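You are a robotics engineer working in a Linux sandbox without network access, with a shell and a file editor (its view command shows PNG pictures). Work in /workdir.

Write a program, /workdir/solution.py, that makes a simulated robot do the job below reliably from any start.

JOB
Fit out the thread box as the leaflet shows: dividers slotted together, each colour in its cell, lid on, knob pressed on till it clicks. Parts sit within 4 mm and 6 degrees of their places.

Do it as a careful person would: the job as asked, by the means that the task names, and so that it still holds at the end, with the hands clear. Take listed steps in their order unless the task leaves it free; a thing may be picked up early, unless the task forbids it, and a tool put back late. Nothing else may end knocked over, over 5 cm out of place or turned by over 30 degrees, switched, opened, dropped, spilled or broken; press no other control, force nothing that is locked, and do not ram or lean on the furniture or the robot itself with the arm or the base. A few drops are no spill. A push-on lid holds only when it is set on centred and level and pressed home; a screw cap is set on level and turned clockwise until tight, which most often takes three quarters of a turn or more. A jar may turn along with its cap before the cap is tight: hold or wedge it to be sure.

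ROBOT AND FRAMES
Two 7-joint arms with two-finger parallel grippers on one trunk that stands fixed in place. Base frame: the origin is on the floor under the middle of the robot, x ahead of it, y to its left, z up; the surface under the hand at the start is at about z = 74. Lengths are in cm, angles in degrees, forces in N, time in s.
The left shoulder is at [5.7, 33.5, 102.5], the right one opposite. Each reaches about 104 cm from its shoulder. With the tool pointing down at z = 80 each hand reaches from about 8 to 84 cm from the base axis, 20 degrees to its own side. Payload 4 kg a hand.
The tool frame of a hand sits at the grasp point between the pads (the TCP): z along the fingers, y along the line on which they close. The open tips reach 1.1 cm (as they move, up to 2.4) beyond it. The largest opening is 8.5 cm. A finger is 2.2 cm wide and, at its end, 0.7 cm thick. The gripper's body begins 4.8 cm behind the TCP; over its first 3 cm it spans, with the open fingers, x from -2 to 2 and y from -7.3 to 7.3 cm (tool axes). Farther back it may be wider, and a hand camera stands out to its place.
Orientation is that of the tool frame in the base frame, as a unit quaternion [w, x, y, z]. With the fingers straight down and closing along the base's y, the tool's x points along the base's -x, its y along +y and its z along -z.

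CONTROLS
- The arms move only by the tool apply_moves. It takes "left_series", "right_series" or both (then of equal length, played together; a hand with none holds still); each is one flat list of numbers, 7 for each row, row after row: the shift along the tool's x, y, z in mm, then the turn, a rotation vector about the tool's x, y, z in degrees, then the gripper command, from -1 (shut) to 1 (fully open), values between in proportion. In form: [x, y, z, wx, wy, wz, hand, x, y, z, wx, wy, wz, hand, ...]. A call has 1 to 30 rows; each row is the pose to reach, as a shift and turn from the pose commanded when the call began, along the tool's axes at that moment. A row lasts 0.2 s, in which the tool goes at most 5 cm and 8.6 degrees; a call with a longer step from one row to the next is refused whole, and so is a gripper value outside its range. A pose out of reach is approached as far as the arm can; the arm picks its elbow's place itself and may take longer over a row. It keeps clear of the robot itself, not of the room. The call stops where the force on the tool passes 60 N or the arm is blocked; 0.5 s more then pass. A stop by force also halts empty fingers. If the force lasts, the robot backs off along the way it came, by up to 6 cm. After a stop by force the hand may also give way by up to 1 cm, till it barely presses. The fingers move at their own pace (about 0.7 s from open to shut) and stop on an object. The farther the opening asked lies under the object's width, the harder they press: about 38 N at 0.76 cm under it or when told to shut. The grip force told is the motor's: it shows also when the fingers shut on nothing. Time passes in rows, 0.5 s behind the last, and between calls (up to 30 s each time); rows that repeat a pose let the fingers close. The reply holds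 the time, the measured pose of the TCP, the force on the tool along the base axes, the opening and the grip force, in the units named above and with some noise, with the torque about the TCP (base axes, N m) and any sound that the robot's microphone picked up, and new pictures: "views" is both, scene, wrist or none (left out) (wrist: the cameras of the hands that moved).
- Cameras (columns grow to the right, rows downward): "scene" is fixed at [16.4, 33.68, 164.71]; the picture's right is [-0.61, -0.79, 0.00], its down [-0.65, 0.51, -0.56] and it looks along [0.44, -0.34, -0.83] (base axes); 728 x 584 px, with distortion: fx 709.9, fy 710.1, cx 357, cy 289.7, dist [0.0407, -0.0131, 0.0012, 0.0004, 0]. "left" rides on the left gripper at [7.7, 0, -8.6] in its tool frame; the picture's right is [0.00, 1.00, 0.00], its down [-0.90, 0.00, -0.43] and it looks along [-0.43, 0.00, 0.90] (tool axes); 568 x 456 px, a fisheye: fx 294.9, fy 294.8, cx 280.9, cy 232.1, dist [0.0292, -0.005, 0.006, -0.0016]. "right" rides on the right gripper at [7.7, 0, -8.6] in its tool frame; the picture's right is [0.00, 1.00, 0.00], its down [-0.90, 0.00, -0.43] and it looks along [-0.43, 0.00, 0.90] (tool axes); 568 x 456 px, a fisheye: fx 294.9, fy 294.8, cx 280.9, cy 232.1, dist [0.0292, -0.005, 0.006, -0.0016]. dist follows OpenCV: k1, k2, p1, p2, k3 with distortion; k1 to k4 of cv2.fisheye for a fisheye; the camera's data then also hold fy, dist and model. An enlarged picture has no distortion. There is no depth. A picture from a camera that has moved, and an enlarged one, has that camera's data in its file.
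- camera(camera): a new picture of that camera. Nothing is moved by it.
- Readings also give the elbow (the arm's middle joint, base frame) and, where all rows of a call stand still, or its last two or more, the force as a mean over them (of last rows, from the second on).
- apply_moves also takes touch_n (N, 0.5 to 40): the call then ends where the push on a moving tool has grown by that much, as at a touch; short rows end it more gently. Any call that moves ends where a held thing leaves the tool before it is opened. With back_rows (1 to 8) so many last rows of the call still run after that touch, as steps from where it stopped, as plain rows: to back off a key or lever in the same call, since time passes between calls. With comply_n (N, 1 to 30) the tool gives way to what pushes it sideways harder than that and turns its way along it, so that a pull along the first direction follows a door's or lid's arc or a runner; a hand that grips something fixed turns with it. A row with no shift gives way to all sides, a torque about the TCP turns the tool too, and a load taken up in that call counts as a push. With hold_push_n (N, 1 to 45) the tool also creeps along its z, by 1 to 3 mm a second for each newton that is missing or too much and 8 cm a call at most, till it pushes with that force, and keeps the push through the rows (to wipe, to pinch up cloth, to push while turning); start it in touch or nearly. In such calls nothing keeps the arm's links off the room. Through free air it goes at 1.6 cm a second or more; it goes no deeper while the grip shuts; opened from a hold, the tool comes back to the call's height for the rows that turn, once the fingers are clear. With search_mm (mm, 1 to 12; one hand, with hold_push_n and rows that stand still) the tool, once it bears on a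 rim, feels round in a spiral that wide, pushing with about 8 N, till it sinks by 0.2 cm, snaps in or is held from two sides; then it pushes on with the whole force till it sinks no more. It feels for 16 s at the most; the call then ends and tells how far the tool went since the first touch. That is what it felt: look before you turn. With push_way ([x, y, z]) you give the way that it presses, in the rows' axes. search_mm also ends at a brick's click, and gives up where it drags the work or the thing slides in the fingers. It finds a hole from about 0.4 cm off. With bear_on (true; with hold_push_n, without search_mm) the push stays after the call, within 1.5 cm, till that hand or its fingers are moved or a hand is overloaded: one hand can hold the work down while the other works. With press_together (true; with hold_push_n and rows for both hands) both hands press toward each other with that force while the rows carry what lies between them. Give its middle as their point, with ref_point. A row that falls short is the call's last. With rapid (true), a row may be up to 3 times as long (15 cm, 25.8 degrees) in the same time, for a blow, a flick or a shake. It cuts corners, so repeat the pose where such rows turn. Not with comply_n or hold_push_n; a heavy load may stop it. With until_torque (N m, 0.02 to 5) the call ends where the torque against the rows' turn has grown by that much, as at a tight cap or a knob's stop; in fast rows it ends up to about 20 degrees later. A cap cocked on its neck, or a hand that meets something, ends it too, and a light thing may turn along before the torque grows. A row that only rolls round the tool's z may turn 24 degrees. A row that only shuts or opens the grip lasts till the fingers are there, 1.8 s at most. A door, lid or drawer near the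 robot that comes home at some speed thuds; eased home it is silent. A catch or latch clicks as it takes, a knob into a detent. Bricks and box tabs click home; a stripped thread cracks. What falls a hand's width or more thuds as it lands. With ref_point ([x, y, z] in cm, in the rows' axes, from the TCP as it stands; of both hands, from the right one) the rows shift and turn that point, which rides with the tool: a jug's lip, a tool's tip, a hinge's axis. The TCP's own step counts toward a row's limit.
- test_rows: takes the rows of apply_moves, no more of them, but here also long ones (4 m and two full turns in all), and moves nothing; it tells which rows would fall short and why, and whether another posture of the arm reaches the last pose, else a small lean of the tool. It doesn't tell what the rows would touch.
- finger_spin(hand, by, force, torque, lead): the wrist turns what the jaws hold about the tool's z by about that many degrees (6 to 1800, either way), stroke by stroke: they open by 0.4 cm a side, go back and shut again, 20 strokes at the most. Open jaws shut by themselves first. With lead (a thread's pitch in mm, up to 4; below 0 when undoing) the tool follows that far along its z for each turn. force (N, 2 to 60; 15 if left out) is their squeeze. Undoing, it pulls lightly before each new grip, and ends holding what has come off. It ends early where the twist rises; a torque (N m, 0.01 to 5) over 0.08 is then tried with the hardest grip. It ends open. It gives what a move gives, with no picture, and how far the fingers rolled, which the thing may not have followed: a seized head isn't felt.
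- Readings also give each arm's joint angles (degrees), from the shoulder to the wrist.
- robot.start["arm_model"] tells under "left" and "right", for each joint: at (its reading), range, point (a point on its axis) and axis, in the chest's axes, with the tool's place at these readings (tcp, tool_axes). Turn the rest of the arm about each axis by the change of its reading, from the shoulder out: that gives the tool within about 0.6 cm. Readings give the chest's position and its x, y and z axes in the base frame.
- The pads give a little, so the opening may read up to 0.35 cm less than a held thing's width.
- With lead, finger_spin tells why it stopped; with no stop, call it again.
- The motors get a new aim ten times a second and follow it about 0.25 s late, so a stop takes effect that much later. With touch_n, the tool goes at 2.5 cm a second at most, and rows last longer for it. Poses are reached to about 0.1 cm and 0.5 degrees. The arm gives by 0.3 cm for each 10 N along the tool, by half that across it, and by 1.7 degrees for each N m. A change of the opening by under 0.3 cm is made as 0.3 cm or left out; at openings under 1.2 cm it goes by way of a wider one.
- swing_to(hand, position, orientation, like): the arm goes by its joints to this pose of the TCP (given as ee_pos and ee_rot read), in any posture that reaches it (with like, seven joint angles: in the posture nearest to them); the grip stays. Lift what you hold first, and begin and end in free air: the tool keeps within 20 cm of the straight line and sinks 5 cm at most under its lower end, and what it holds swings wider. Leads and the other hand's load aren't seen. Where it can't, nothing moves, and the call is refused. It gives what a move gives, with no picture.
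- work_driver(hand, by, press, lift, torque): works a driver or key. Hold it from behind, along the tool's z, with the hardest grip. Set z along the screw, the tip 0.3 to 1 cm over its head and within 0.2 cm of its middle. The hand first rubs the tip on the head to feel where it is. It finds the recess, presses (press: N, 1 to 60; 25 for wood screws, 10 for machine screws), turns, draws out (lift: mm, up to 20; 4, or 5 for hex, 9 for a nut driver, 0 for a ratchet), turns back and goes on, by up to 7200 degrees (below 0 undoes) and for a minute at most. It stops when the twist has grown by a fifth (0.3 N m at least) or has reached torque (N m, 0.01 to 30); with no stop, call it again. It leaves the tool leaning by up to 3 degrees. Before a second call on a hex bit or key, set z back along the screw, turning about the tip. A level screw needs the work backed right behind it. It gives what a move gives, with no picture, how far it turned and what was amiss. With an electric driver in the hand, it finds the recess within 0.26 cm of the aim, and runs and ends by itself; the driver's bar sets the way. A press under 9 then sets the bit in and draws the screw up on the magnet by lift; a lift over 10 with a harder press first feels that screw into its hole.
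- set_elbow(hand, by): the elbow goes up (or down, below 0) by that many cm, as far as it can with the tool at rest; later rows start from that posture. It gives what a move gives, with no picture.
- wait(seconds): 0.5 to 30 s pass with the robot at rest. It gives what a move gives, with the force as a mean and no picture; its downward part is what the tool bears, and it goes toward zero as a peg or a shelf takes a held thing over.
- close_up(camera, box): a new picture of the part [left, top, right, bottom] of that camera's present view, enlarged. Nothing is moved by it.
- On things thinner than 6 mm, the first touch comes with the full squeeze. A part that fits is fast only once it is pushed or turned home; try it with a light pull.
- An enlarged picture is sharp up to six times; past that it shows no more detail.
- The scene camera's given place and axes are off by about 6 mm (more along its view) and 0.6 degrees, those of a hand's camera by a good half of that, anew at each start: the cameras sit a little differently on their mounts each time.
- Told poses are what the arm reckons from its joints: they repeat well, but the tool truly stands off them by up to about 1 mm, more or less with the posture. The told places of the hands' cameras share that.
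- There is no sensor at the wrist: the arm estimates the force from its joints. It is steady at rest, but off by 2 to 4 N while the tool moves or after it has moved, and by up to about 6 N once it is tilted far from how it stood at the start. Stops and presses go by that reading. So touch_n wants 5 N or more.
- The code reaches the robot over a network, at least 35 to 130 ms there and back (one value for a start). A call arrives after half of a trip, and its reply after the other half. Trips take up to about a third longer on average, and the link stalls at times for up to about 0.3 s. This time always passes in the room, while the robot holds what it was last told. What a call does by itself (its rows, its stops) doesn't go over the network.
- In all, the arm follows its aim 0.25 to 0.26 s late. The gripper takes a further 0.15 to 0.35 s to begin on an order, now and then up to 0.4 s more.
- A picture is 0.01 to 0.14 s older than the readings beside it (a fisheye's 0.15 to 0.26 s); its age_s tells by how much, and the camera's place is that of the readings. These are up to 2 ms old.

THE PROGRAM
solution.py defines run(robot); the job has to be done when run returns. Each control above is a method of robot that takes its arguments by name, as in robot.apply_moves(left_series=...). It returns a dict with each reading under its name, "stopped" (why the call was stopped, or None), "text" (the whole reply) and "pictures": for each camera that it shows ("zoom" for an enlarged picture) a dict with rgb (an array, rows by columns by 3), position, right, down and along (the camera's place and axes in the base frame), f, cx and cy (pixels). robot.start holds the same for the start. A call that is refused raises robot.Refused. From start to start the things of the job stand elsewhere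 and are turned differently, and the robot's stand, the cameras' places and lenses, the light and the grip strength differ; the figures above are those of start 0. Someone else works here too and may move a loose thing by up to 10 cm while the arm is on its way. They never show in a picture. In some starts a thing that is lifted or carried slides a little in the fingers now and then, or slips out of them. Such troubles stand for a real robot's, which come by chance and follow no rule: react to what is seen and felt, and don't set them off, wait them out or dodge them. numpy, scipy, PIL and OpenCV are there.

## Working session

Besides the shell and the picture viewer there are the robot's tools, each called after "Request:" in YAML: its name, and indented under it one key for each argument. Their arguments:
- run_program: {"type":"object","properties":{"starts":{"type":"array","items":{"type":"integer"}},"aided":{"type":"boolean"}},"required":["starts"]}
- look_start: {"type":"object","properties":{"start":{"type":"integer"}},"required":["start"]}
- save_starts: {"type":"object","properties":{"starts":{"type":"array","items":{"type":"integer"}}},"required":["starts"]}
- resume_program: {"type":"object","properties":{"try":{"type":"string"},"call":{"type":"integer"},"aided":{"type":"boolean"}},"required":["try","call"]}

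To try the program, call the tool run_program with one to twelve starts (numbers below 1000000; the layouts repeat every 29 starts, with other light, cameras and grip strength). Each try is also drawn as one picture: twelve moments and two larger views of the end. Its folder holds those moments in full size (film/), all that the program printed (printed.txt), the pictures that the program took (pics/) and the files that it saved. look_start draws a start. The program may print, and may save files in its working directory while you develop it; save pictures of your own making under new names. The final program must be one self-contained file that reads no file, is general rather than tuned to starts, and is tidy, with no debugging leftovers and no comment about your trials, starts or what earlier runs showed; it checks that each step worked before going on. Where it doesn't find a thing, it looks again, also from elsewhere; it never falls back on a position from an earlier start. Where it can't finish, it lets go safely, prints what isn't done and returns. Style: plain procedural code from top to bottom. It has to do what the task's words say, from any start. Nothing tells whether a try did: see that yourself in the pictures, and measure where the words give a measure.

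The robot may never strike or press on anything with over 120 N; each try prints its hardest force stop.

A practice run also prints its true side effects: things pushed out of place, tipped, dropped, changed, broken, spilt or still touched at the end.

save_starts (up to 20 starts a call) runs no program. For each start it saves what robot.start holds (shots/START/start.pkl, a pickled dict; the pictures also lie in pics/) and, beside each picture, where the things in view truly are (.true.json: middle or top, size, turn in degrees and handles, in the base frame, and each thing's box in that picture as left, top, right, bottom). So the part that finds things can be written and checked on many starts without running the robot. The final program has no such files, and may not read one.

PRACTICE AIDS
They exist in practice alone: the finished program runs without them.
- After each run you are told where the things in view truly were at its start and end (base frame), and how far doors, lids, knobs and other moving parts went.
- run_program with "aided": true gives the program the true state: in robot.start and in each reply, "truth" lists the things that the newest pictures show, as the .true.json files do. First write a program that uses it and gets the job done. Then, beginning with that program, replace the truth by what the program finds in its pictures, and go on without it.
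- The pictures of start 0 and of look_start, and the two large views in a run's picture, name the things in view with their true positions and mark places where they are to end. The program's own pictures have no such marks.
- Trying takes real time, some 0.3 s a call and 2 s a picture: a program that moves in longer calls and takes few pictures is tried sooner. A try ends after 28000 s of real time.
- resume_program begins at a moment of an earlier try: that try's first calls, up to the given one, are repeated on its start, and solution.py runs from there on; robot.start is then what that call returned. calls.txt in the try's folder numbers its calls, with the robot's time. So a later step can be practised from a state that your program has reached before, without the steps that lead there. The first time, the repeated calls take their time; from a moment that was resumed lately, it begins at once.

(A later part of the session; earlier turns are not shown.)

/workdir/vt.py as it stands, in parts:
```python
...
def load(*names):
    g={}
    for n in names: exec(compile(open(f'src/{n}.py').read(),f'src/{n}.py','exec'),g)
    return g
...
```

Request:
run_program:
  starts: [553,554,561,562,563,564,565,570,571,572,573,574]

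```text
start 553: the program ran to its end; ended at 1103 s after 531 calls; force stops 0; side effects: none; picture: runs/049_start553/film.png
truly, at the start (base frame, cm): thread box middle [72.1, 5.7, 76.8], turned -94.0 degrees; slotted divider middle [74.9, 33.2, 76.4], turned -90.0 degrees; slotted divider middle [78.7, 33.2, 76.4], turned -90.0 degrees; slotted divider middle [82.5, 33.2, 76.4], turned -90.0 degrees; slotted divider middle [86.3, 33.2, 76.4], turned -90.0 degrees; red reel middle [60.7, 34.4, 77.5], turned -134.0 degrees; orange reel middle [68.3, 43.2, 77.5], turned -90.0 degrees; yellow reel middle [58.8, 41.9, 77.5], turned -155.0 degrees; green reel middle [64.5, -14.3, 77.5], turned -114.0 degrees; blue reel middle [63.5, 22.9, 77.5], turned 135.0 degrees; purple reel middle [59.0, -42.2, 75.7], turned 175.0 degrees; pink reel middle [68.3, 29.9, 77.5], turned -90.0 degrees; white reel middle [52.3, 26.6, 75.7], turned 96.0 degrees; black reel middle [68.3, 36.6, 77.5], turned -90.0 degrees; window lid middle [75.0, -32.5, 78.2], turned 81.0 degrees; lid knob middle [59.3, -13.7, 75.7], turned -27.0 degrees
truly, at the end (base frame, cm): 
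Setback: the red slipped out of the fingers.
The thread box is fitted out.

start 554: the program ran to its end; ended at 945 s after 448 calls; force stops 0; side effects: none; picture: runs/049_start554/film.png
truly, at the start (base frame, cm): thread box middle [70.9, 9.5, 76.8], turned 169.0 degrees; slotted divider middle [74.9, 38.2, 76.4], turned -90.0 degrees; slotted divider middle [78.7, 38.2, 76.4], turned -90.0 degrees; slotted divider middle [82.5, 38.2, 76.4], turned -90.0 degrees; slotted divider middle [86.3, 38.2, 76.4], turned -90.0 degrees; red reel middle [60.8, 41.5, 77.5], turned -90.0 degrees; orange reel middle [66.5, 49.0, 77.5], turned 35.0 degrees; yellow reel middle [59.2, 50.1, 77.5], turned -117.0 degrees; green reel middle [59.5, -34.1, 76.9], turned -112.0 degrees; blue reel middle [68.2, 26.0, 77.5], turned -52.0 degrees; purple reel middle [48.8, -30.1, 75.7], turned -88.0 degrees; pink reel middle [69.9, 38.5, 77.5], turned 171.0 degrees; white reel middle [62.1, 34.5, 77.5], turned -74.0 degrees; black reel middle [61.9, 25.9, 77.5], turned 84.0 degrees; window lid middle [74.5, -27.0, 78.2], turned -96.0 degrees; lid knob middle [60.5, -23.8, 75.7], turned 26.0 degrees
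truly, at the end (base frame, cm): 
Setback: the blue is no longer where it was.
The thread box is fitted out.

start 561: the program ran to its end; ended at 780 s after 373 calls; force stops 0; side effects: none; picture: runs/049_start561/film.png
truly, at the start (base frame, cm): thread box middle [66.2, 3.7, 76.8], turned -169.0 degrees; slotted divider middle [64.9, 33.2, 76.4], turned -90.0 degrees; slotted divider middle [68.7, 33.2, 76.4], turned -90.0 degrees; slotted divider middle [72.5, 33.2, 76.4], turned -90.0 degrees; slotted divider middle [76.3, 33.2, 76.4], turned -90.0 degrees; red reel middle [50.8, 42.4, 77.5], turned 0.0 degrees; orange reel middle [48.3, 22.0, 77.5], turned -77.0 degrees; yellow reel middle [59.1, 45.0, 77.5], turned -170.0 degrees; green reel middle [56.2, -16.3, 77.5], turned -139.0 degrees; blue reel middle [55.6, 19.9, 77.5], turned -162.0 degrees; purple reel middle [41.2, -34.9, 76.9], turned 157.0 degrees; pink reel middle [59.3, 27.3, 77.5], turned 148.0 degrees; white reel middle [51.9, 33.9, 77.5], turned -22.0 degrees; black reel middle [58.3, 36.5, 77.5], turned -90.0 degrees; window lid middle [72.8, -28.3, 78.2], turned -178.0 degrees; lid knob middle [50.2, -24.0, 75.7], turned 151.0 degrees
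truly, at the end (base frame, cm): thread box middle [65.6, 3.6, 76.8], turned -168.0 degrees; slotted divider middle [66.1, 1.0, 77.8], turned -168.0 degrees; slotted divider middle [65.0, 6.2, 77.8], turned -168.0 degrees; slotted divider middle [62.9, 3.0, 77.8], turned -79.0 degrees; slotted divider middle [68.1, 4.2, 77.8], turned -78.0 degrees; red reel middle [72.0, -0.6, 78.9], turned 12.0 degrees; orange reel middle [66.8, -1.7, 78.9], turned -80.0 degrees; yellow reel middle [61.4, -2.9, 78.9], turned -173.0 degrees; green reel middle [70.8, 4.8, 78.9], turned -142.0 degrees; blue reel middle [65.6, 3.6, 78.9], turned -167.0 degrees; purple reel middle [60.2, 2.5, 78.9], turned 155.0 degrees; pink reel middle [69.7, 10.0, 78.9], turned 144.0 degrees; white reel middle [64.6, 9.0, 78.9], turned -23.0 degrees; black reel middle [59.1, 7.7, 78.9], turned -93.0 degrees; window lid middle [65.7, 3.4, 79.6], turned -168.0 degrees; lid knob middle [65.7, 3.4, 83.6], turned 148.0 degrees
The thread box is fitted out.

start 562: the program ran to its end; ended at 780 s after 388 calls; force stops 0; side effects: none; picture: runs/049_start562/film.png
truly, at the start (base frame, cm): thread box middle [65.5, 6.6, 76.8], turned -93.0 degrees; slotted divider middle [69.9, 33.2, 76.4], turned -90.0 degrees; slotted divider middle [73.7, 33.2, 76.4], turned -90.0 degrees; slotted divider middle [77.5, 33.2, 76.4], turned -90.0 degrees; slotted divider middle [81.3, 33.2, 76.4], turned -90.0 degrees; red reel middle [55.8, 36.5, 77.5], turned -90.0 degrees; orange reel middle [63.6, 39.8, 77.5], turned 42.0 degrees; yellow reel middle [55.8, 43.2, 77.5], turned -90.0 degrees; green reel middle [56.3, -34.0, 77.5], turned -76.0 degrees; blue reel middle [64.3, 20.3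, 77.5], turned -59.0 degrees; purple reel middle [57.4, -10.5, 77.5], turned 104.0 degrees; pink reel middle [57.1, 29.1, 77.5], turned 28.0 degrees; white reel middle [54.3, 22.8, 77.5], turned -98.0 degrees; black reel middle [64.2, 33.7, 77.5], turned 108.0 degrees; window lid middle [73.3, -25.6, 78.2], turned -96.0 degrees; lid knob middle [54.3, -21.9, 75.7], turned 91.0 degrees
truly, at the end (base frame, cm): thread box middle [65.0, 7.0, 76.8], turned -93.0 degrees; slotted divider middle [67.7, 6.8, 77.8], turned -93.0 degrees; slotted divider middle [62.3, 7.1, 77.8], turned -93.0 degrees; slotted divider middle [64.9, 4.3, 77.8], turned -4.0 degrees; slotted divider middle [65.2, 9.6, 77.8], turned -4.0 degrees; red reel middle [70.7, 12.1, 78.9], turned -94.0 degrees; orange reel middle [70.4, 6.7, 78.9], turned 38.0 degrees; yellow reel middle [70.1, 1.5, 78.9], turned -93.0 degrees; green reel middle [65.1, 12.5, 78.9], turned -79.0 degrees; blue reel middle [64.9, 6.8, 78.9], turned -63.0 degrees; purple reel middle [64.6, 1.7, 78.9], turned 101.0 degrees; pink reel middle [60.0, 12.7, 78.9], turned 24.0 degrees; white reel middle [59.7, 7.5, 78.9], turned -92.0 degrees; black reel middle [59.4, 1.9, 78.9], turned 104.0 degrees; window lid middle [65.2, 7.1, 79.6], turned -93.0 degrees; lid knob middle [65.2, 7.1, 83.6], turned 86.0 degrees
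The thread box is fitted out.

start 563: the program ran to its end; ended at 1072 s after 491 calls; force stops 0; side effects: none; picture: runs/049_start563/film.png
truly, at the start (base frame, cm): thread box middle [64.7, -7.5, 76.8], turned -91.0 degrees; slotted divider middle [69.9, 23.2, 76.4], turned -90.0 degrees; slotted divider middle [73.7, 23.2, 76.4], turned -90.0 degrees; slotted divider middle [77.5, 23.2, 76.4], turned -90.0 degrees; slotted divider middle [81.3, 23.2, 76.4], turned -90.0 degrees; red reel middle [54.4, 27.8, 77.5], turned -8.0 degrees; orange reel middle [63.3, 33.2, 77.5], turned -90.0 degrees; yellow reel middle [55.0, 33.9, 77.5], turned 138.0 degrees; green reel middle [59.7, -34.6, 77.5], turned 175.0 degrees; blue reel middle [64.9, 17.9, 77.5], turned -112.0 degrees; purple reel middle [54.3, -23.7, 77.5], turned 164.0 degrees; pink reel middle [64.2, 6.0, 76.9], turned 20.0 degrees; white reel middle [52.9, 12.3, 77.5], turned 75.0 degrees; black reel middle [55.3, 21.6, 77.5], turned 106.0 degrees; window lid middle [73.1, -34.2, 78.2], turned -91.0 degrees; lid knob middle [48.9, -49.6, 75.1], turned 161.0 degrees
truly, at the end (base frame, cm): thread box middle [64.0, -6.9, 76.8], turned -91.0 degrees; slotted divider middle [66.7, -7.0, 77.8], turned -91.0 degrees; slotted divider middle [61.3, -6.9, 77.8], turned -91.0 degrees; slotted divider middle [64.0, -9.7, 77.8], turned -1.0 degrees; slotted divider middle [64.0, -4.3, 77.8], turned -2.0 degrees; red reel middle [69.5, -1.6, 78.9], turned -9.0 degrees; orange reel middle [69.4, -7.1, 78.9], turned -91.0 degrees; yellow reel middle [69.4, -12.4, 78.9], turned 138.0 degrees; green reel middle [64.1, -1.4, 78.9], turned 175.0 degrees; blue reel middle [63.9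, -6.9, 78.9], turned -113.0 degrees; purple reel middle [63.9, -12.3, 78.9], turned 162.0 degrees; pink reel middle [58.7, -1.5, 78.9], turned 4.0 degrees; white reel middle [58.6, -6.8, 78.9], turned 74.0 degrees; black reel middle [58.4, -12.2, 78.9], turned 120.0 degrees; window lid middle [64.1, -6.8, 79.6], turned -1.0 degrees; lid knob middle [64.1, -6.8, 83.6], turned 160.0 degrees
Setback: the first lower divider slipped out of the fingers.
Setback: the lid slipped out of the fingers.
The thread box is fitted out.

start 564: the program ran to its end; ended at 909 s after 425 calls; force stops 0; side effects: none; picture: runs/049_start564/film.png
truly, at the start (base frame, cm): thread box middle [61.2, 9.3, 76.8], turned 102.0 degrees; slotted divider middle [64.9, 38.2, 76.4], turned -90.0 degrees; slotted divider middle [68.7, 38.2, 76.4], turned -90.0 degrees; slotted divider middle [72.5, 38.2, 76.4], turned -90.0 degrees; slotted divider middle [76.3, 38.2, 76.4], turned -90.0 degrees; red reel middle [50.8, 41.5, 77.5], turned -90.0 degrees; orange reel middle [59.8, 49.8, 77.5], turned -177.0 degrees; yellow reel middle [50.8, 48.2, 77.5], turned -90.0 degrees; green reel middle [51.5, -31.3, 77.5], turned 90.0 degrees; blue reel middle [58.3, 28.2, 77.5], turned -90.0 degrees; purple reel middle [49.7, -8.0, 77.5], turned -109.0 degrees; pink reel middle [52.1, 28.5, 77.5], turned 53.0 degrees; white reel middle [50.8, 34.9, 77.5], turned -90.0 degrees; black reel middle [60.0, 42.0, 77.5], turned 175.0 degrees; window lid middle [72.5, -24.9, 78.1], turned -80.0 degrees; lid knob middle [55.4, -15.5, 75.7], turned -21.0 degrees
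truly, at the end (base frame, cm): thread box middle [60.3, 9.6, 76.8], turned 102.0 degrees; slotted divider middle [57.8, 8.9, 77.8], turned -78.0 degrees; slotted divider middle [63.0, 10.1, 77.8], turned -78.0 degrees; slotted divider middle [59.8, 12.2, 77.8], turned -168.0 degrees; slotted divider middle [61.0, 6.8, 77.8], turned -167.0 degrees; red reel middle [56.2, 3.2, 78.9], turned -95.0 degrees; orange reel middle [55.0, 8.4, 78.9], turned -179.0 degrees; yellow reel middle [53.9, 13.8, 78.9], turned -93.0 degrees; green reel middle [61.5, 4.3, 78.9], turned 91.0 degrees; blue reel middle [60.3, 9.5, 78.9], turned -93.0 degrees; purple reel middle [59.2, 14.9, 78.9], turned -130.0 degrees; pink reel middle [66.8, 5.5, 78.9], turned 50.0 degrees; white reel middle [65.8, 10.8, 78.9], turned -95.0 degrees; black reel middle [64.5, 16.0, 78.9], turned 172.0 degrees; window lid middle [60.5, 9.6, 79.6], turned -78.0 degrees; lid knob middle [60.5, 9.6, 83.6], turned -25.0 degrees
Setback: the green slipped out of the fingers.
The thread box is fitted out.

start 565: the program ran to its end; ended at 831 s after 395 calls; force stops 0; side effects: none; picture: runs/049_start565/film.png
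truly, at the start (base frame, cm): thread box middle [68.5, -5.4, 76.8], turned 80.0 degrees; slotted divider middle [69.9, 23.2, 76.4], turned -90.0 degrees; slotted divider middle [73.7, 23.2, 76.4], turned -90.0 degrees; slotted divider middle [77.5, 23.2, 76.4], turned -90.0 degrees; slotted divider middle [81.3, 23.2, 76.4], turned -90.0 degrees; red reel middle [46.8, 24.5, 75.7], turned -95.0 degrees; orange reel middle [62.3, 33.4, 77.5], turned -53.0 degrees; yellow reel middle [55.8, 33.2, 77.5], turned -90.0 degrees; green reel middle [60.6, -46.1, 77.5], turned 36.0 degrees; blue reel middle [62.1, 10.5, 77.5], turned 129.0 degrees; purple reel middle [55.7, -27.5, 77.5], turned -60.0 degrees; pink reel middle [63.3, 19.9, 77.5], turned -90.0 degrees; white reel middle [55.6, 15.7, 77.5], turned 41.0 degrees; black reel middle [63.3, 26.5, 77.5], turned -90.0 degrees; window lid middle [74.6, -42.3, 78.2], turned -86.0 degrees; lid knob middle [55.1, -42.9, 75.7], turned -176.0 degrees
truly, at the end (base frame, cm): thread box middle [67.9, -4.9, 76.8], turned 79.0 degrees; slotted divider middle [65.3, -4.4, 77.8], turned -101.0 degrees; slotted divider middle [70.6, -5.4, 77.8], turned -100.0 degrees; slotted divider middle [68.4, -2.3, 77.8], turned -10.0 degrees; slotted divider middle [67.5, -7.5, 77.8], turned -10.0 degrees; red reel middle [61.6, -9.2, 78.9], turned 145.0 degrees; orange reel middle [62.5, -4.1, 78.9], turned -49.0 degrees; yellow reel middle [63.7, 1.3, 78.9], turned -86.0 degrees; green reel middle [66.9, -10.2, 78.9], turned 41.0 degrees; blue reel middle [67.9, -4.9, 78.9], turned 133.0 degrees; purple reel middle [68.9, 0.4, 78.9], turned -71.0 degrees; pink reel middle [72.4, -11.2, 78.9], turned -56.0 degrees; white reel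 middle [73.3, -6.0, 78.9], turned 60.0 degrees; black reel middle [74.2, -0.7, 78.9], turned -85.0 degrees; window lid middle [67.9, -5.0, 79.6], turned -100.0 degrees; lid knob middle [67.9, -5.0, 83.6], turned -172.0 degrees
The thread box is fitted out.

start 570: the program ran to its end; ended at 797 s after 398 calls; force stops 0; side effects: none; picture: runs/049_start570/film.png
truly, at the start (base frame, cm): thread box middle [72.0, -6.3, 76.8], turned -87.0 degrees; slotted divider middle [74.9, 23.2, 76.4], turned -90.0 degrees; slotted divider middle [78.7, 23.2, 76.4], turned -90.0 degrees; slotted divider middle [82.5, 23.2, 76.4], turned -90.0 degrees; slotted divider middle [86.3, 23.2, 76.4], turned -90.0 degrees; red reel middle [58.6, 26.3, 77.5], turned -44.0 degrees; orange reel middle [67.9, 28.6, 77.5], turned -127.0 degrees; yellow reel middle [69.7, 18.9, 77.5], turned 59.0 degrees; green reel middle [60.3, -37.3, 77.5], turned -109.0 degrees; blue reel middle [61.7, 11.7, 77.5], turned 156.0 degrees; purple reel middle [62.4, -22.9, 77.5], turned 160.0 degrees; pink reel middle [62.3, 18.4, 77.5], turned -57.0 degrees; white reel middle [52.3, 20.0, 75.7], turned -90.0 degrees; black reel middle [68.3, 12.7, 77.5], turned -107.0 degrees; window lid middle [77.6, -40.6, 78.2], turned 178.0 degrees; lid knob middle [61.9, -46.4, 75.7], turned 177.0 degrees
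truly, at the end (base frame, cm): thread box middle [71.4, -5.9, 76.8], turned -88.0 degrees; slotted divider middle [74.1, -5.8, 77.8], turned -88.0 degrees; slotted divider middle [68.7, -5.9, 77.8], turned -88.0 degrees; slotted divider middle [71.5, -8.6, 77.8], turned 2.0 degrees; slotted divider middle [71.3, -3.2, 77.8], turned 1.0 degrees; red reel middle [76.6, -0.3, 78.9], turned -28.0 degrees; orange reel middle [76.8, -5.7, 78.9], turned -126.0 degrees; yellow reel middle [77.2, -11.0, 78.9], turned 76.0 degrees; green reel middle [71.2, -0.5, 78.9], turned -106.0 degrees; blue reel middle [71.3, -5.9, 78.9], turned 158.0 degrees; purple reel middle [71.7, -11.3, 78.9], turned 163.0 degrees; pink reel middle [65.8, -0.7, 78.9], turned -55.0 degrees; white reel middle [66.0, -6.0, 78.9], turned -120.0 degrees; black reel middle [66.2, -11.5, 78.9], turned -105.0 degrees; window lid middle [71.5, -5.9, 79.6], turned -178.0 degrees; lid knob middle [71.5, -5.9, 83.6], turned 179.0 degrees
The thread box is fitted out.

start 571: the program ran to its end; ended at 800 s after 398 calls; force stops 0; side effects: none; picture: runs/049_start571/film.png
truly, at the start (base frame, cm): thread box middle [68.8, 5.2, 76.8], turned -90.0 degrees; slotted divider middle [69.9, 33.2, 76.4], turned -90.0 degrees; slotted divider middle [73.7, 33.2, 76.4], turned -90.0 degrees; slotted divider middle [77.5, 33.2, 76.4], turned -90.0 degrees; slotted divider middle [81.3, 33.2, 76.4], turned -90.0 degrees; red reel middle [55.8, 36.6, 77.5], turned -90.0 degrees; orange reel middle [58.5, 43.5, 77.5], turned -54.0 degrees; yellow reel middle [62.5, 26.4, 77.5], turned 116.0 degrees; green reel middle [55.3, -33.2, 77.5], turned -84.0 degrees; blue reel middle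 [61.0, 16.7, 77.2], turned -76.0 degrees; purple reel middle [54.5, -16.5, 77.5], turned 119.0 degrees; pink reel middle [52.7, 16.2, 76.9], turned 44.0 degrees; white reel middle [55.8, 26.3, 77.5], turned -2.0 degrees; black reel middle [65.2, 39.0, 77.5], turned 99.0 degrees; window lid middle [70.0, -21.1, 78.2], turned -87.0 degrees; lid knob middle [55.1, -24.6, 75.7], turned -57.0 degrees
truly, at the end (base frame, cm): thread box middle [68.2, 5.7, 76.8], turned -90.0 degrees; slotted divider middle [70.8, 5.6, 77.8], turned -90.0 degrees; slotted divider middle [65.4, 5.6, 77.8], turned -90.0 degrees; slotted divider middle [68.2, 2.9, 77.8], turned 0.0 degrees; slotted divider middle [68.1, 8.3, 77.8], turned 0.0 degrees; red reel middle [73.6, 11.1, 78.9], turned -89.0 degrees; orange reel middle [73.6, 5.6, 78.9], turned -54.0 degrees; yellow reel middle [73.5, 0.3, 78.9], turned 117.0 degrees; green reel middle [68.2, 11.1, 78.9], turned -83.0 degrees; blue reel middle [68.2, 5.7, 78.9], turned -95.0 degrees; purple reel middle [68.1, 0.3, 78.9], turned 104.0 degrees; pink reel middle [62.7, 11.1, 78.9], turned 43.0 degrees; white reel middle [62.7, 5.6, 78.9], turned -1.0 degrees; black reel middle [62.8, 0.3, 78.9], turned 100.0 degrees; window lid middle [68.2, 5.6, 79.6], turned -90.0 degrees; lid knob middle [68.2, 5.6, 83.6], turned -56.0 degrees
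The thread box is fitted out.

start 572: the program ran to its end; ended at 917 s after 449 calls; force stops 0; side effects: none; picture: runs/049_start572/film.png
truly, at the start (base frame, cm): thread box middle [66.0, -8.1, 76.8], turned 96.0 degrees; slotted divider middle [74.9, 23.2, 76.4], turned -90.0 degrees; slotted divider middle [78.7, 23.2, 76.4], turned -90.0 degrees; slotted divider middle [82.5, 23.2, 76.4], turned -90.0 degrees; slotted divider middle [86.3, 23.2, 76.4], turned -90.0 degrees; red reel middle [60.8, 26.5, 77.5], turned -90.0 degrees; orange reel middle [52.4, 17.5, 75.7], turned 90.0 degrees; yellow reel middle [60.8, 33.2, 77.5], turned -90.0 degrees; green reel middle [59.1, -47.8, 77.5], turned 163.0 degrees; blue reel middle [67.9, 6.2, 75.7], turned 175.0 degrees; purple reel middle [61.6, -27.0, 77.5], turned 93.0 degrees; pink reel middle [69.3, 19.2, 77.5], turned -75.0 degrees; white reel middle [62.3, 9.9, 77.5], turned -156.0 degrees; black reel middle [68.3, 26.5, 77.5], turned -90.0 degrees; window lid middle [78.2, -43.8, 78.2], turned -43.0 degrees; lid knob middle [60.6, -37.1, 75.7], turned 46.0 degrees
truly, at the end (base frame, cm): thread box middle [65.1, -7.8, 76.8], turned 97.0 degrees; slotted divider middle [62.5, -8.1, 77.8], turned -84.0 degrees; slotted divider middle [67.8, -7.4, 77.8], turned -83.0 degrees; slotted divider middle [64.9, -5.1, 77.8], turned 7.0 degrees; slotted divider middle [65.5, -10.4, 77.8], turned 8.0 degrees; red reel middle [60.4, -13.8, 78.9], turned -84.0 degrees; orange reel middle [59.8, -8.3, 78.9], turned -33.0 degrees; yellow reel middle [59.1, -3.0, 78.9], turned -84.0 degrees; green reel middle [65.7, -13.1, 78.9], turned 170.0 degrees; blue reel middle [65.1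, -7.7, 78.9], turned -112.0 degrees; purple reel middle [64.5, -2.5, 78.9], turned 100.0 degrees; pink reel middle [71.1, -12.6, 78.9], turned -39.0 degrees; white reel middle [70.4, -7.1, 78.9], turned -149.0 degrees; black reel middle [69.9, -1.8, 78.9], turned -84.0 degrees; window lid middle [65.2, -7.8, 79.6], turned -83.0 degrees; lid knob middle [65.2, -7.8, 83.6], turned 53.0 degrees
The thread box is fitted out.

start 573: the program ran to its end; ended at 828 s after 399 calls; force stops 0; side effects: none; picture: runs/049_start573/film.png
truly, at the start (base frame, cm): thread box middle [69.9, -5.9, 76.8], turned -5.0 degrees; slotted divider middle [69.9, 23.2, 76.4], turned -90.0 degrees; slotted divider middle [73.7, 23.2, 76.4], turned -90.0 degrees; slotted divider middle [77.5, 23.2, 76.4], turned -90.0 degrees; slotted divider middle [81.3, 23.2, 76.4], turned -90.0 degrees; red reel middle [47.4, 23.9, 75.7], turned -86.0 degrees; orange reel middle [63.3, 33.2, 77.5], turned -90.0 degrees; yellow reel middle [57.0, 17.0, 77.5], turned 98.0 degrees; green reel middle [55.1, -33.7, 77.5], turned -143.0 degrees; blue reel middle [53.3, 9.5, 77.5], turned -135.0 degrees; purple reel middle [56.3, -22.8, 77.5], turned -90.0 degrees; pink reel middle [63.3, 19.9, 77.5], turned -90.0 degrees; white reel middle [63.0, 10.7, 77.5], turned 142.0 degrees; black reel middle [63.3, 26.6, 77.5], turned -90.0 degrees; window lid middle [72.2, -27.7, 78.2], turned 0.0 degrees; lid knob middle [59.6, -39.0, 75.7], turned -155.0 degrees
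truly, at the end (base frame, cm): thread box middle [69.3, -5.6, 76.8], turned -5.0 degrees; slotted divider middle [69.5, -2.9, 77.8], turned -5.0 degrees; slotted divider middle [69.1, -8.2, 77.8], turned -5.0 degrees; slotted divider middle [72.0, -5.8, 77.8], turned -95.0 degrees; slotted divider middle [66.7, -5.3, 77.8], turned -95.0 degrees; red reel middle [64.3, 0.4, 78.9], turned 162.0 degrees; orange reel middle [69.7, -0.3, 78.9], turned -79.0 degrees; yellow reel middle [75.1, -0.7, 78.9], turned 79.0 degrees; green reel middle [63.9, -5.1, 78.9], turned -149.0 degrees; blue reel middle [69.3, -5.6, 78.9], turned -125.0 degrees; purple reel middle [74.8, -6.2, 78.9], turned -95.0 degrees; pink reel middle [63.3, -10.6, 78.9], turned -80.0 degrees; white reel middle [68.8, -11.0, 78.9], turned 138.0 degrees; black reel middle [74.1, -11.5, 78.9], turned -80.0 degrees; window lid middle [69.2, -5.5, 79.6], turned -5.0 degrees; lid knob middle [69.2, -5.5, 83.6], turned -161.0 degrees
The thread box is fitted out.

start 574: the program ran to its end; ended at 993 s after 459 calls; force stops 0; side effects: none; picture: runs/049_start574/film.png
truly, at the start (base frame, cm): thread box middle [67.1, -7.8, 76.8], turned -90.0 degrees; slotted divider middle [64.9, 23.2, 76.4], turned -90.0 degrees; slotted divider middle [68.7, 23.2, 76.4], turned -90.0 degrees; slotted divider middle [72.5, 23.2, 76.4], turned -90.0 degrees; slotted divider middle [76.3, 23.2, 76.4], turned -90.0 degrees; red reel middle [49.8, 27.0, 77.5], turned 135.0 degrees; orange reel middle [52.5, 34.8, 77.5], turned 33.0 degrees; yellow reel middle [50.7, 6.5, 76.9], turned 9.0 degrees; green reel middle [51.4, -20.8, 77.5], turned -70.0 degrees; blue reel middle [54.2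, 5.3, 75.7], turned -15.0 degrees; purple reel middle [45.9, -45.9, 77.5], turned 67.0 degrees; pink reel middle [58.3, 19.9, 77.5], turned -90.0 degrees; white reel middle [48.2, 20.6, 77.5], turned 178.0 degrees; black reel middle [58.3, 26.6, 77.5], turned -90.0 degrees; window lid middle [66.2, -34.8, 78.2], turned -94.0 degrees; lid knob middle [52.2, -36.0, 75.7], turned 14.0 degrees
truly, at the end (base frame, cm): thread box middle [66.6, -7.2, 76.8], turned -90.0 degrees; slotted divider middle [69.3, -7.3, 77.8], turned -89.0 degrees; slotted divider middle [63.9, -7.3, 77.8], turned -89.0 degrees; slotted divider middle [66.6, -10.0, 77.8], turned 0.0 degrees; slotted divider middle [66.5, -4.6, 77.8], turned 0.0 degrees; red reel middle [72.0, -1.8, 78.9], turned 164.0 degrees; orange reel middle [72.1, -7.2, 78.9], turned 34.0 degrees; yellow reel middle [72.1, -12.6, 78.9], turned -51.0 degrees; green reel middle [66.6, -1.9, 78.9], turned -69.0 degrees; blue reel middle [66.6, -7.3, 78.9], turned 49.0 degrees; purple reel middle [66.7, -12.6, 78.9], turned 68.0 degrees; pink reel middle [61.1, -1.9, 78.9], turned -89.0 degrees; white reel middle [61.3, -7.4, 78.9], turned 179.0 degrees; black reel middle [61.2, -12.7, 78.9], turned -89.0 degrees; window lid middle [66.6, -7.1, 79.6], turned -90.0 degrees; lid knob middle [66.6, -7.1, 83.6], turned 14.0 degrees
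Setback: the blue slipped out of the fingers.
The thread box is fitted out.
```

```bash
cd /workdir && cat endm.py endv.py; ls runs/049_start561 | head; python3 endm.py <<'EOF'
561 thread box middle [65.6, 3.6, 76.8], turned -168.0 degrees; slotted divider middle [66.1, 1.0, 77.8], turned -168.0 degrees; slotted divider middle [65.0, 6.2, 77.8], turned -168.0 degrees; slotted divider middle [62.9, 3.0, 77.8], turned -79.0 degrees; slotted divider middle [68.1, 4.2, 77.8], turned -78.0 degrees; red reel middle [72.0, -0.6, 78.9], turned 12.0 degrees; orange reel middle [66.8, -1.7, 78.9], turned -80.0 degrees; yellow reel middle [61.4, -2.9, 78.9], turned -173.0 degrees; green reel middle [70.8, 4.8, 78.9], turned -142.0 degrees; blue reel middle [65.6, 3.6, 78.9], turned -167.0 degrees; purple reel middle [60.2, 2.5, 78.9], turned 155.0 degrees; pink reel middle [69.7, 10.0, 78.9], turned 144.0 degrees; white reel middle [64.6, 9.0, 78.9], turned -23.0 degrees; black reel middle [59.1, 7.7, 78.9], turned -93.0 degrees; window lid middle [65.7, 3.4, 79.6], turned -168.0 degrees; lid knob middle [65.7, 3.4, 83.6], turned 148.0 degrees
562 thread box middle [65.0, 7.0, 76.8], turned -93.0 degrees; slotted divider middle [67.7, 6.8, 77.8], turned -93.0 degrees; slotted divider middle [62.3, 7.1, 77.8], turned -93.0 degrees; slotted divider middle [64.9, 4.3, 77.8], turned -4.0 degrees; slotted divider middle [65.2, 9.6, 77.8], turned -4.0 degrees; red reel middle [70.7, 12.1, 78.9], turned -94.0 degrees; orange reel middle [70.4, 6.7, 78.9], turned 38.0 degrees; yellow reel middle [70.1, 1.5, 78.9], turned -93.0 degrees; green reel middle [65.1, 12.5, 78.9], turned -79.0 degrees; blue reel middle [64.9, 6.8, 78.9], turned -63.0 degrees; purple reel middle [64.6, 1.7, 78.9],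 turned 101.0 degrees; pink reel middle [60.0, 12.7, 78.9], turned 24.0 degrees; white reel middle [59.7, 7.5, 78.9], turned -92.0 degrees; black reel middle [59.4, 1.9, 78.9], turned 104.0 degrees; window lid middle [65.2, 7.1, 79.6], turned -93.0 degrees; lid knob middle [65.2, 7.1, 83.6], turned 86.0 degrees
563 thread box middle [64.0, -6.9, 76.8], turned -91.0 degrees; slotted divider middle [66.7, -7.0, 77.8], turned -91.0 degrees; slotted divider middle [61.3, -6.9, 77.8], turned -91.0 degrees; slotted divider middle [64.0, -9.7, 77.8], turned -1.0 degrees; slotted divider middle [64.0, -4.3, 77.8], turned -2.0 degrees; red reel middle [69.5, -1.6, 78.9], turned -9.0 degrees; orange reel middle [69.4, -7.1, 78.9], turned -91.0 degrees; yellow reel middle [69.4, -12.4, 78.9], turned 138.0 degrees; green reel middle [64.1, -1.4, 78.9], turned 175.0 degrees; blue reel middle [63.9, -6.9, 78.9], turned -113.0 degrees; purple reel middle [63.9, -12.3, 78.9], turned 162.0 degrees; pink reel middle [58.7, -1.5, 78.9], turned 4.0 degrees; white reel middle [58.6, -6.8, 78.9], turned 74.0 degrees; black reel middle [58.4, -12.2, 78.9], turned 120.0 degrees; window lid middle [64.1, -6.8, 79.6], turned -1.0 degrees; lid knob middle [64.1, -6.8, 83.6], turned 160.0 degrees
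564 thread box middle [60.3, 9.6, 76.8], turned 102.0 degrees; slotted divider middle [57.8, 8.9, 77.8], turned -78.0 degrees; slotted divider middle [63.0, 10.1, 77.8], turned -78.0 degrees; slotted divider middle [59.8, 12.2, 77.8], turned -168.0 degrees; slotted divider middle [61.0, 6.8, 77.8], turned -167.0 degrees; red reel middle [56.2, 3.2, 78.9], turned -95.0 degrees; orange reel middle [55.0, 8.4, 78.9], turned -179.0 degrees; yellow reel middle [53.9, 13.8, 78.9], turned -93.0 degrees; green reel middle [61.5, 4.3, 78.9], turned 91.0 degrees; blue reel middle [60.3, 9.5, 78.9], turned -93.0 degrees; purple reel middle [59.2, 14.9, 78.9], turned -130.0 degrees; pink reel middle [66.8, 5.5, 78.9], turned 50.0 degrees; white reel middle [65.8, 10.8, 78.9], turned -95.0 degrees; black reel middle [64.5, 16.0, 78.9], turned 172.0 degrees; window lid middle [60.5, 9.6, 79.6], turned -78.0 degrees; lid knob middle [60.5, 9.6, 83.6], turned -25.0 degrees
565 thread box middle [67.9, -4.9, 76.8], turned 79.0 degrees; slotted divider middle [65.3, -4.4, 77.8], turned -101.0 degrees; slotted divider middle [70.6, -5.4, 77.8], turned -100.0 degrees; slotted divider middle [68.4, -2.3, 77.8], turned -10.0 degrees; slotted divider middle [67.5, -7.5, 77.8], turned -10.0 degrees; red reel middle [61.6, -9.2, 78.9], turned 145.0 degrees; orange reel middle [62.5, -4.1, 78.9], turned -49.0 degrees; yellow reel middle [63.7, 1.3, 78.9], turned -86.0 degrees; green reel middle [66.9, -10.2, 78.9], turned 41.0 degrees; blue reel middle [67.9, -4.9, 78.9], turned 133.0 degrees; purple reel middle [68.9, 0.4, 78.9], turned -71.0 degrees; pink reel middle [72.4, -11.2, 78.9], turned -56.0 degrees; white reel middle [73.3, -6.0, 78.9], turned 60.0 degrees; black reel middle [74.2, -0.7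, 78.9], turned -85.0 degrees; window lid middle [67.9, -5.0, 79.6], turned -100.0 degrees; lid knob middle [67.9, -5.0, 83.6], turned -172.0 degrees
570 thread box middle [71.4, -5.9, 76.8], turned -88.0 degrees; slotted divider middle [74.1, -5.8, 77.8], turned -88.0 degrees; slotted divider middle [68.7, -5.9, 77.8], turned -88.0 degrees; slotted divider middle [71.5, -8.6, 77.8], turned 2.0 degrees; slotted divider middle [71.3, -3.2, 77.8], turned 1.0 degrees; red reel middle [76.6, -0.3, 78.9], turned -28.0 degrees; orange reel middle [76.8, -5.7, 78.9], turned -126.0 degrees; yellow reel middle [77.2, -11.0, 78.9], turned 76.0 degrees; green reel middle [71.2, -0.5, 78.9], turned -106.0 degrees; blue reel middle [71.3, -5.9, 78.9], turned 158.0 degrees; purple reel middle [71.7, -11.3, 78.9], turned 163.0 degrees; pink reel middle [65.8, -0.7, 78.9], turned -55.0 degrees; white reel middle [66.0, -6.0, 78.9], turned -120.0 degrees; black reel middle [66.2, -11.5, 78.9], turned -105.0 degrees; window lid middle [71.5, -5.9, 79.6], turned -178.0 degrees; lid knob middle [71.5, -5.9, 83.6], turned 179.0 degrees
571 thread box middle [68.2, 5.7, 76.8], turned -90.0 degrees; slotted divider middle [70.8, 5.6, 77.8], turned -90.0 degrees; slotted divider middle [65.4, 5.6, 77.8], turned -90.0 degrees; slotted divider middle [68.2, 2.9, 77.8], turned 0.0 degrees; slotted divider middle [68.1, 8.3, 77.8], turned 0.0 degrees; red reel middle [73.6, 11.1, 78.9], turned -89.0 degrees; orange reel middle [73.6, 5.6, 78.9], turned -54.0 degrees; yellow reel middle [73.5, 0.3, 78.9], turned 117.0 degrees; green reel middle [68.2, 11.1, 78.9], turned -83.0 degrees; blue reel middle [68.2, 5.7, 78.9], turned -95.0 degrees; purple reel middle [68.1, 0.3, 78.9], turned 104.0 degrees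; pink reel middle [62.7, 11.1, 78.9], turned 43.0 degrees; white reel middle [62.7, 5.6, 78.9], turned -1.0 degrees; black reel middle [62.8, 0.3, 78.9], turned 100.0 degrees; window lid middle [68.2, 5.6, 79.6], turned -90.0 degrees; lid knob middle [68.2, 5.6, 83.6], turned -56.0 degrees
572 thread box middle [65.1, -7.8, 76.8], turned 97.0 degrees; slotted divider middle [62.5, -8.1, 77.8], turned -84.0 degrees; slotted divider middle [67.8, -7.4, 77.8], turned -83.0 degrees; slotted divider middle [64.9, -5.1, 77.8], turned 7.0 degrees; slotted divider middle [65.5, -10.4, 77.8], turned 8.0 degrees; red reel middle [60.4, -13.8, 78.9], turned -84.0 degrees; orange reel middle [59.8, -8.3, 78.9], turned -33.0 degrees; yellow reel middle [59.1, -3.0, 78.9], turned -84.0 degrees; green reel middle [65.7, -13.1, 78.9], turned 170.0 degrees; blue reel middle [65.1, -7.7, 78.9], turned -112.0 degrees; purple reel middle [64.5, -2.5, 78.9], turned 100.0 degrees; pink reel middle [71.1, -12.6, 78.9], turned -39.0 degrees; white reel middle [70.4, -7.1, 78.9], turned -149.0 degrees; black reel middle [69.9, -1.8, 78.9], turned -84.0 degrees; window lid middle [65.2, -7.8, 79.6], turned -83.0 degrees; lid knob middle [65.2, -7.8, 83.6], turned 53.0 degrees
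573 thread box middle [69.3, -5.6, 76.8], turned -5.0 degrees; slotted divider middle [69.5, -2.9, 77.8], turned -5.0 degrees; slotted divider middle [69.1, -8.2, 77.8], turned -5.0 degrees; slotted divider middle [72.0, -5.8, 77.8], turned -95.0 degrees; slotted divider middle [66.7, -5.3, 77.8], turned -95.0 degrees; red reel middle [64.3, 0.4, 78.9], turned 162.0 degrees; orange reel middle [69.7, -0.3, 78.9], turned -79.0 degrees; yellow reel middle [75.1, -0.7, 78.9], turned 79.0 degrees; green reel middle [63.9, -5.1, 78.9], turned -149.0 degrees; blue reel middle [69.3, -5.6, 78.9], turned -125.0 degrees; purple reel middle [74.8, -6.2, 78.9], turned -95.0 degrees; pink reel middle [63.3, -10.6, 78.9], turned -80.0 degrees; white reel middle [68.8, -11.0, 78.9], turned 138.0 degrees; black reel middle [74.1, -11.5, 78.9], turned -80.0 degrees; window lid middle [69.2, -5.5, 79.6], turned -5.0 degrees; lid knob middle [69.2, -5.5, 83.6], turned -161.0 degrees
574 thread box middle [66.6, -7.2, 76.8], turned -90.0 degrees; slotted divider middle [69.3, -7.3, 77.8], turned -89.0 degrees; slotted divider middle [63.9, -7.3, 77.8], turned -89.0 degrees; slotted divider middle [66.6, -10.0, 77.8], turned 0.0 degrees; slotted divider middle [66.5, -4.6, 77.8], turned 0.0 degrees; red reel middle [72.0, -1.8, 78.9], turned 164.0 degrees; orange reel middle [72.1, -7.2, 78.9], turned 34.0 degrees; yellow reel middle [72.1, -12.6, 78.9], turned -51.0 degrees; green reel middle [66.6, -1.9, 78.9], turned -69.0 degrees; blue reel middle [66.6, -7.3, 78.9], turned 49.0 degrees; purple reel middle [66.7, -12.6, 78.9], turned 68.0 degrees; pink reel middle [61.1, -1.9, 78.9], turned -89.0 degrees; white reel middle [61.3, -7.4, 78.9], turned 179.0 degrees; black reel middle [61.2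, -12.7, 78.9], turned -89.0 degrees; window lid middle [66.6, -7.1, 79.6], turned -90.0 degrees; lid knob middle [66.6, -7.1, 83.6], turned 14.0 degrees
EOF
python3 endv.py 049_start553 049_start554
```

```text
import re,sys,numpy as np
TH='red orange yellow green blue purple pink white black'.split()
for line in sys.stdin:
    if not line.strip(): continue
    tag,_,line=line.partition(' ')
    T=[(n.strip(),np.array(eval(p)),float(y)) for n,p,y in re.findall(r'([a-z ]+) middle (\[.*?\]), turned (\S+) deg',line)]
    b=T[0]; a=np.radians(b[2]); R=np.array([[np.cos(a),np.sin(a),0],[-np.sin(a),np.cos(a),0],[0,0,1]]); w={}; ang=0
    for n,p,y in T[1:]:
        l=R@(p-b[1]); k=n.split()[-1]
        if k=='reel': r,c=divmod(TH.index(n.split()[0]),3); d=np.linalg.norm(l-(5.4*(c-1),5.4*(1-r),2.1))
        elif k=='divider': d=min(np.linalg.norm(l-q) for q in [(0,2.7,1),(0,-2.7,1),(2.7,0,1),(-2.7,0,1)])
        else: d=np.linalg.norm(l-(0,0,2.8 if k=='lid' else 6.8))
        if k in('lid','divider'): ang=max(ang,abs((y-b[2]+45)%90-45))
        w[k]=max(w.get(k,0),round(10*d,1))
    print(tag,{k:float(v) for k,v in w.items()},'mm; turn',ang)
import sys,glob,cv2,numpy as np
ims=[]
for r in sys.argv[1:]:
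    F=sorted(glob.glob(f'runs/{r}/pics/*.png'),key=lambda f:int(f.split('/')[-1].split('_')[0]))
    col=[]
    for f in (F[-2],F[-1]):
        im=cv2.imread(f); h,w=im.shape[:2]; s=380/max(h,w); im=cv2.resize(im,None,fx=s,fy=s,interpolation=cv2.INTER_AREA)
        c=np.zeros((380,380,3),np.uint8); c[:im.shape[0],:im.shape[1]]=im; cv2.putText(c,r[-3:],(5,18),0,.6,(0,255,255),2); col.append(c)
    ims.append(np.vstack(col))
cv2.imwrite('view/a.png',np.hstack(ims))
calls.txt
film
film.png
pics
printed.txt
solution.py
561 {'divider': 1.5, 'reel': 1.7, 'lid': 2.2, 'knob': 2.2} mm; turn 1.0
562 {'divider': 1.1, 'reel': 2.4, 'lid': 2.2, 'knob': 2.2} mm; turn 1.0
563 {'divider': 1.1, 'reel': 1.1, 'lid': 1.4, 'knob': 1.4} mm; turn 1.0
564 {'divider': 2.1, 'reel': 2.3, 'lid': 2.0, 'knob': 2.0} mm; turn 1.0
565 {'divider': 1.3, 'reel': 2.5, 'lid': 1.0, 'knob': 1.0} mm; turn 1.0
570 {'divider': 0.9, 'reel': 2.4, 'lid': 1.0, 'knob': 1.0} mm; turn 1.0
571 {'divider': 1.4, 'reel': 1.4, 'lid': 1.0, 'knob': 1.0} mm; turn 0
572 {'divider': 1.3, 'reel': 1.7, 'lid': 1.0, 'knob': 1.0} mm; turn 1.0
573 {'divider': 1.1, 'reel': 1.8, 'lid': 1.4, 'knob': 1.4} mm; turn 0
574 {'divider': 1.4, 'reel': 2.2, 'lid': 1.0, 'knob': 1.0} mm; turn 1.0
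```

View /workdir/view/a.png

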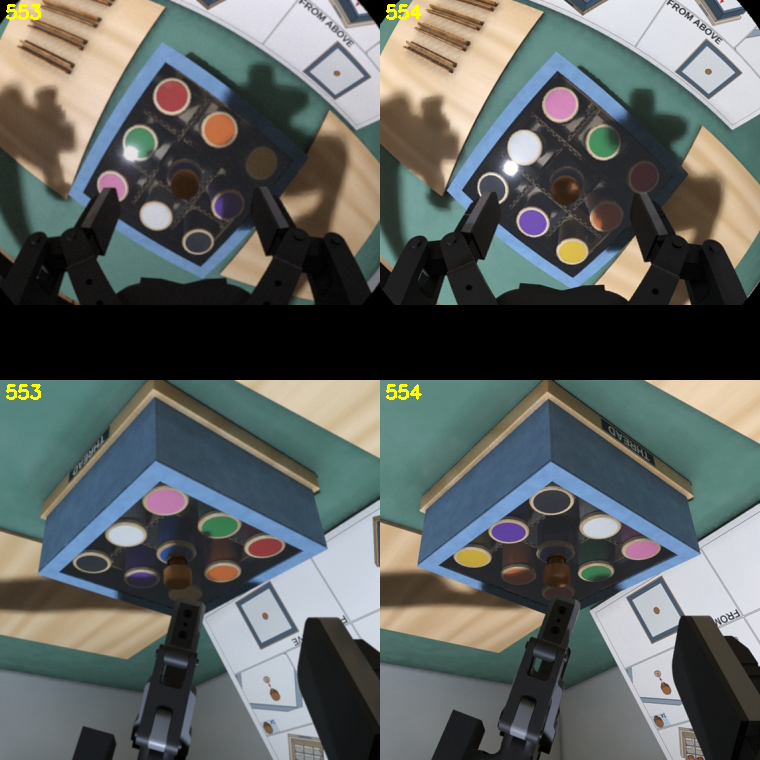

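```bash
cd /workdir && cmp solution.py final_v3.py && python3 - <<'EOF'
import json,glob
f=sorted(glob.glob('shots/3/*scene*.true.json')+glob.glob('shots/3/pics/*scene*.true.json'))[0]
T=json.load(open(f)); T=T if isinstance(T,list) else T.get('things',T)
for t in T:
    if 'lid' in t['name'] or 'box' in t['name']: print(t)
EOF
```

```text
{'name': 'thread box', 'centre': [70.9, 9.5, 76.8], 'size': [19.0, 19.0, 5.6], 'yaw': 169.0, 'tilt': 0, 'foot_top_z': [74.0, 79.6], 'box': [275, 212, 442, 327]}
{'name': 'window lid', 'centre': [74.5, -26.9, 78.2], 'size': [18.0, 18.0, 7.2], 'yaw': -96.0, 'tilt': 0, 'foot_top_z': [74.6, 81.8], 'box': [425, 63, 521, 157]}
{'name': 'lid knob', 'centre': [60.5, -23.8, 75.7], 'size': [2.4, 2.4, 2.2], 'yaw': 26.0, 'tilt': 0, 'foot_top_z': [74.6, 76.8], 'box': [503, 154, 517, 169]}
```

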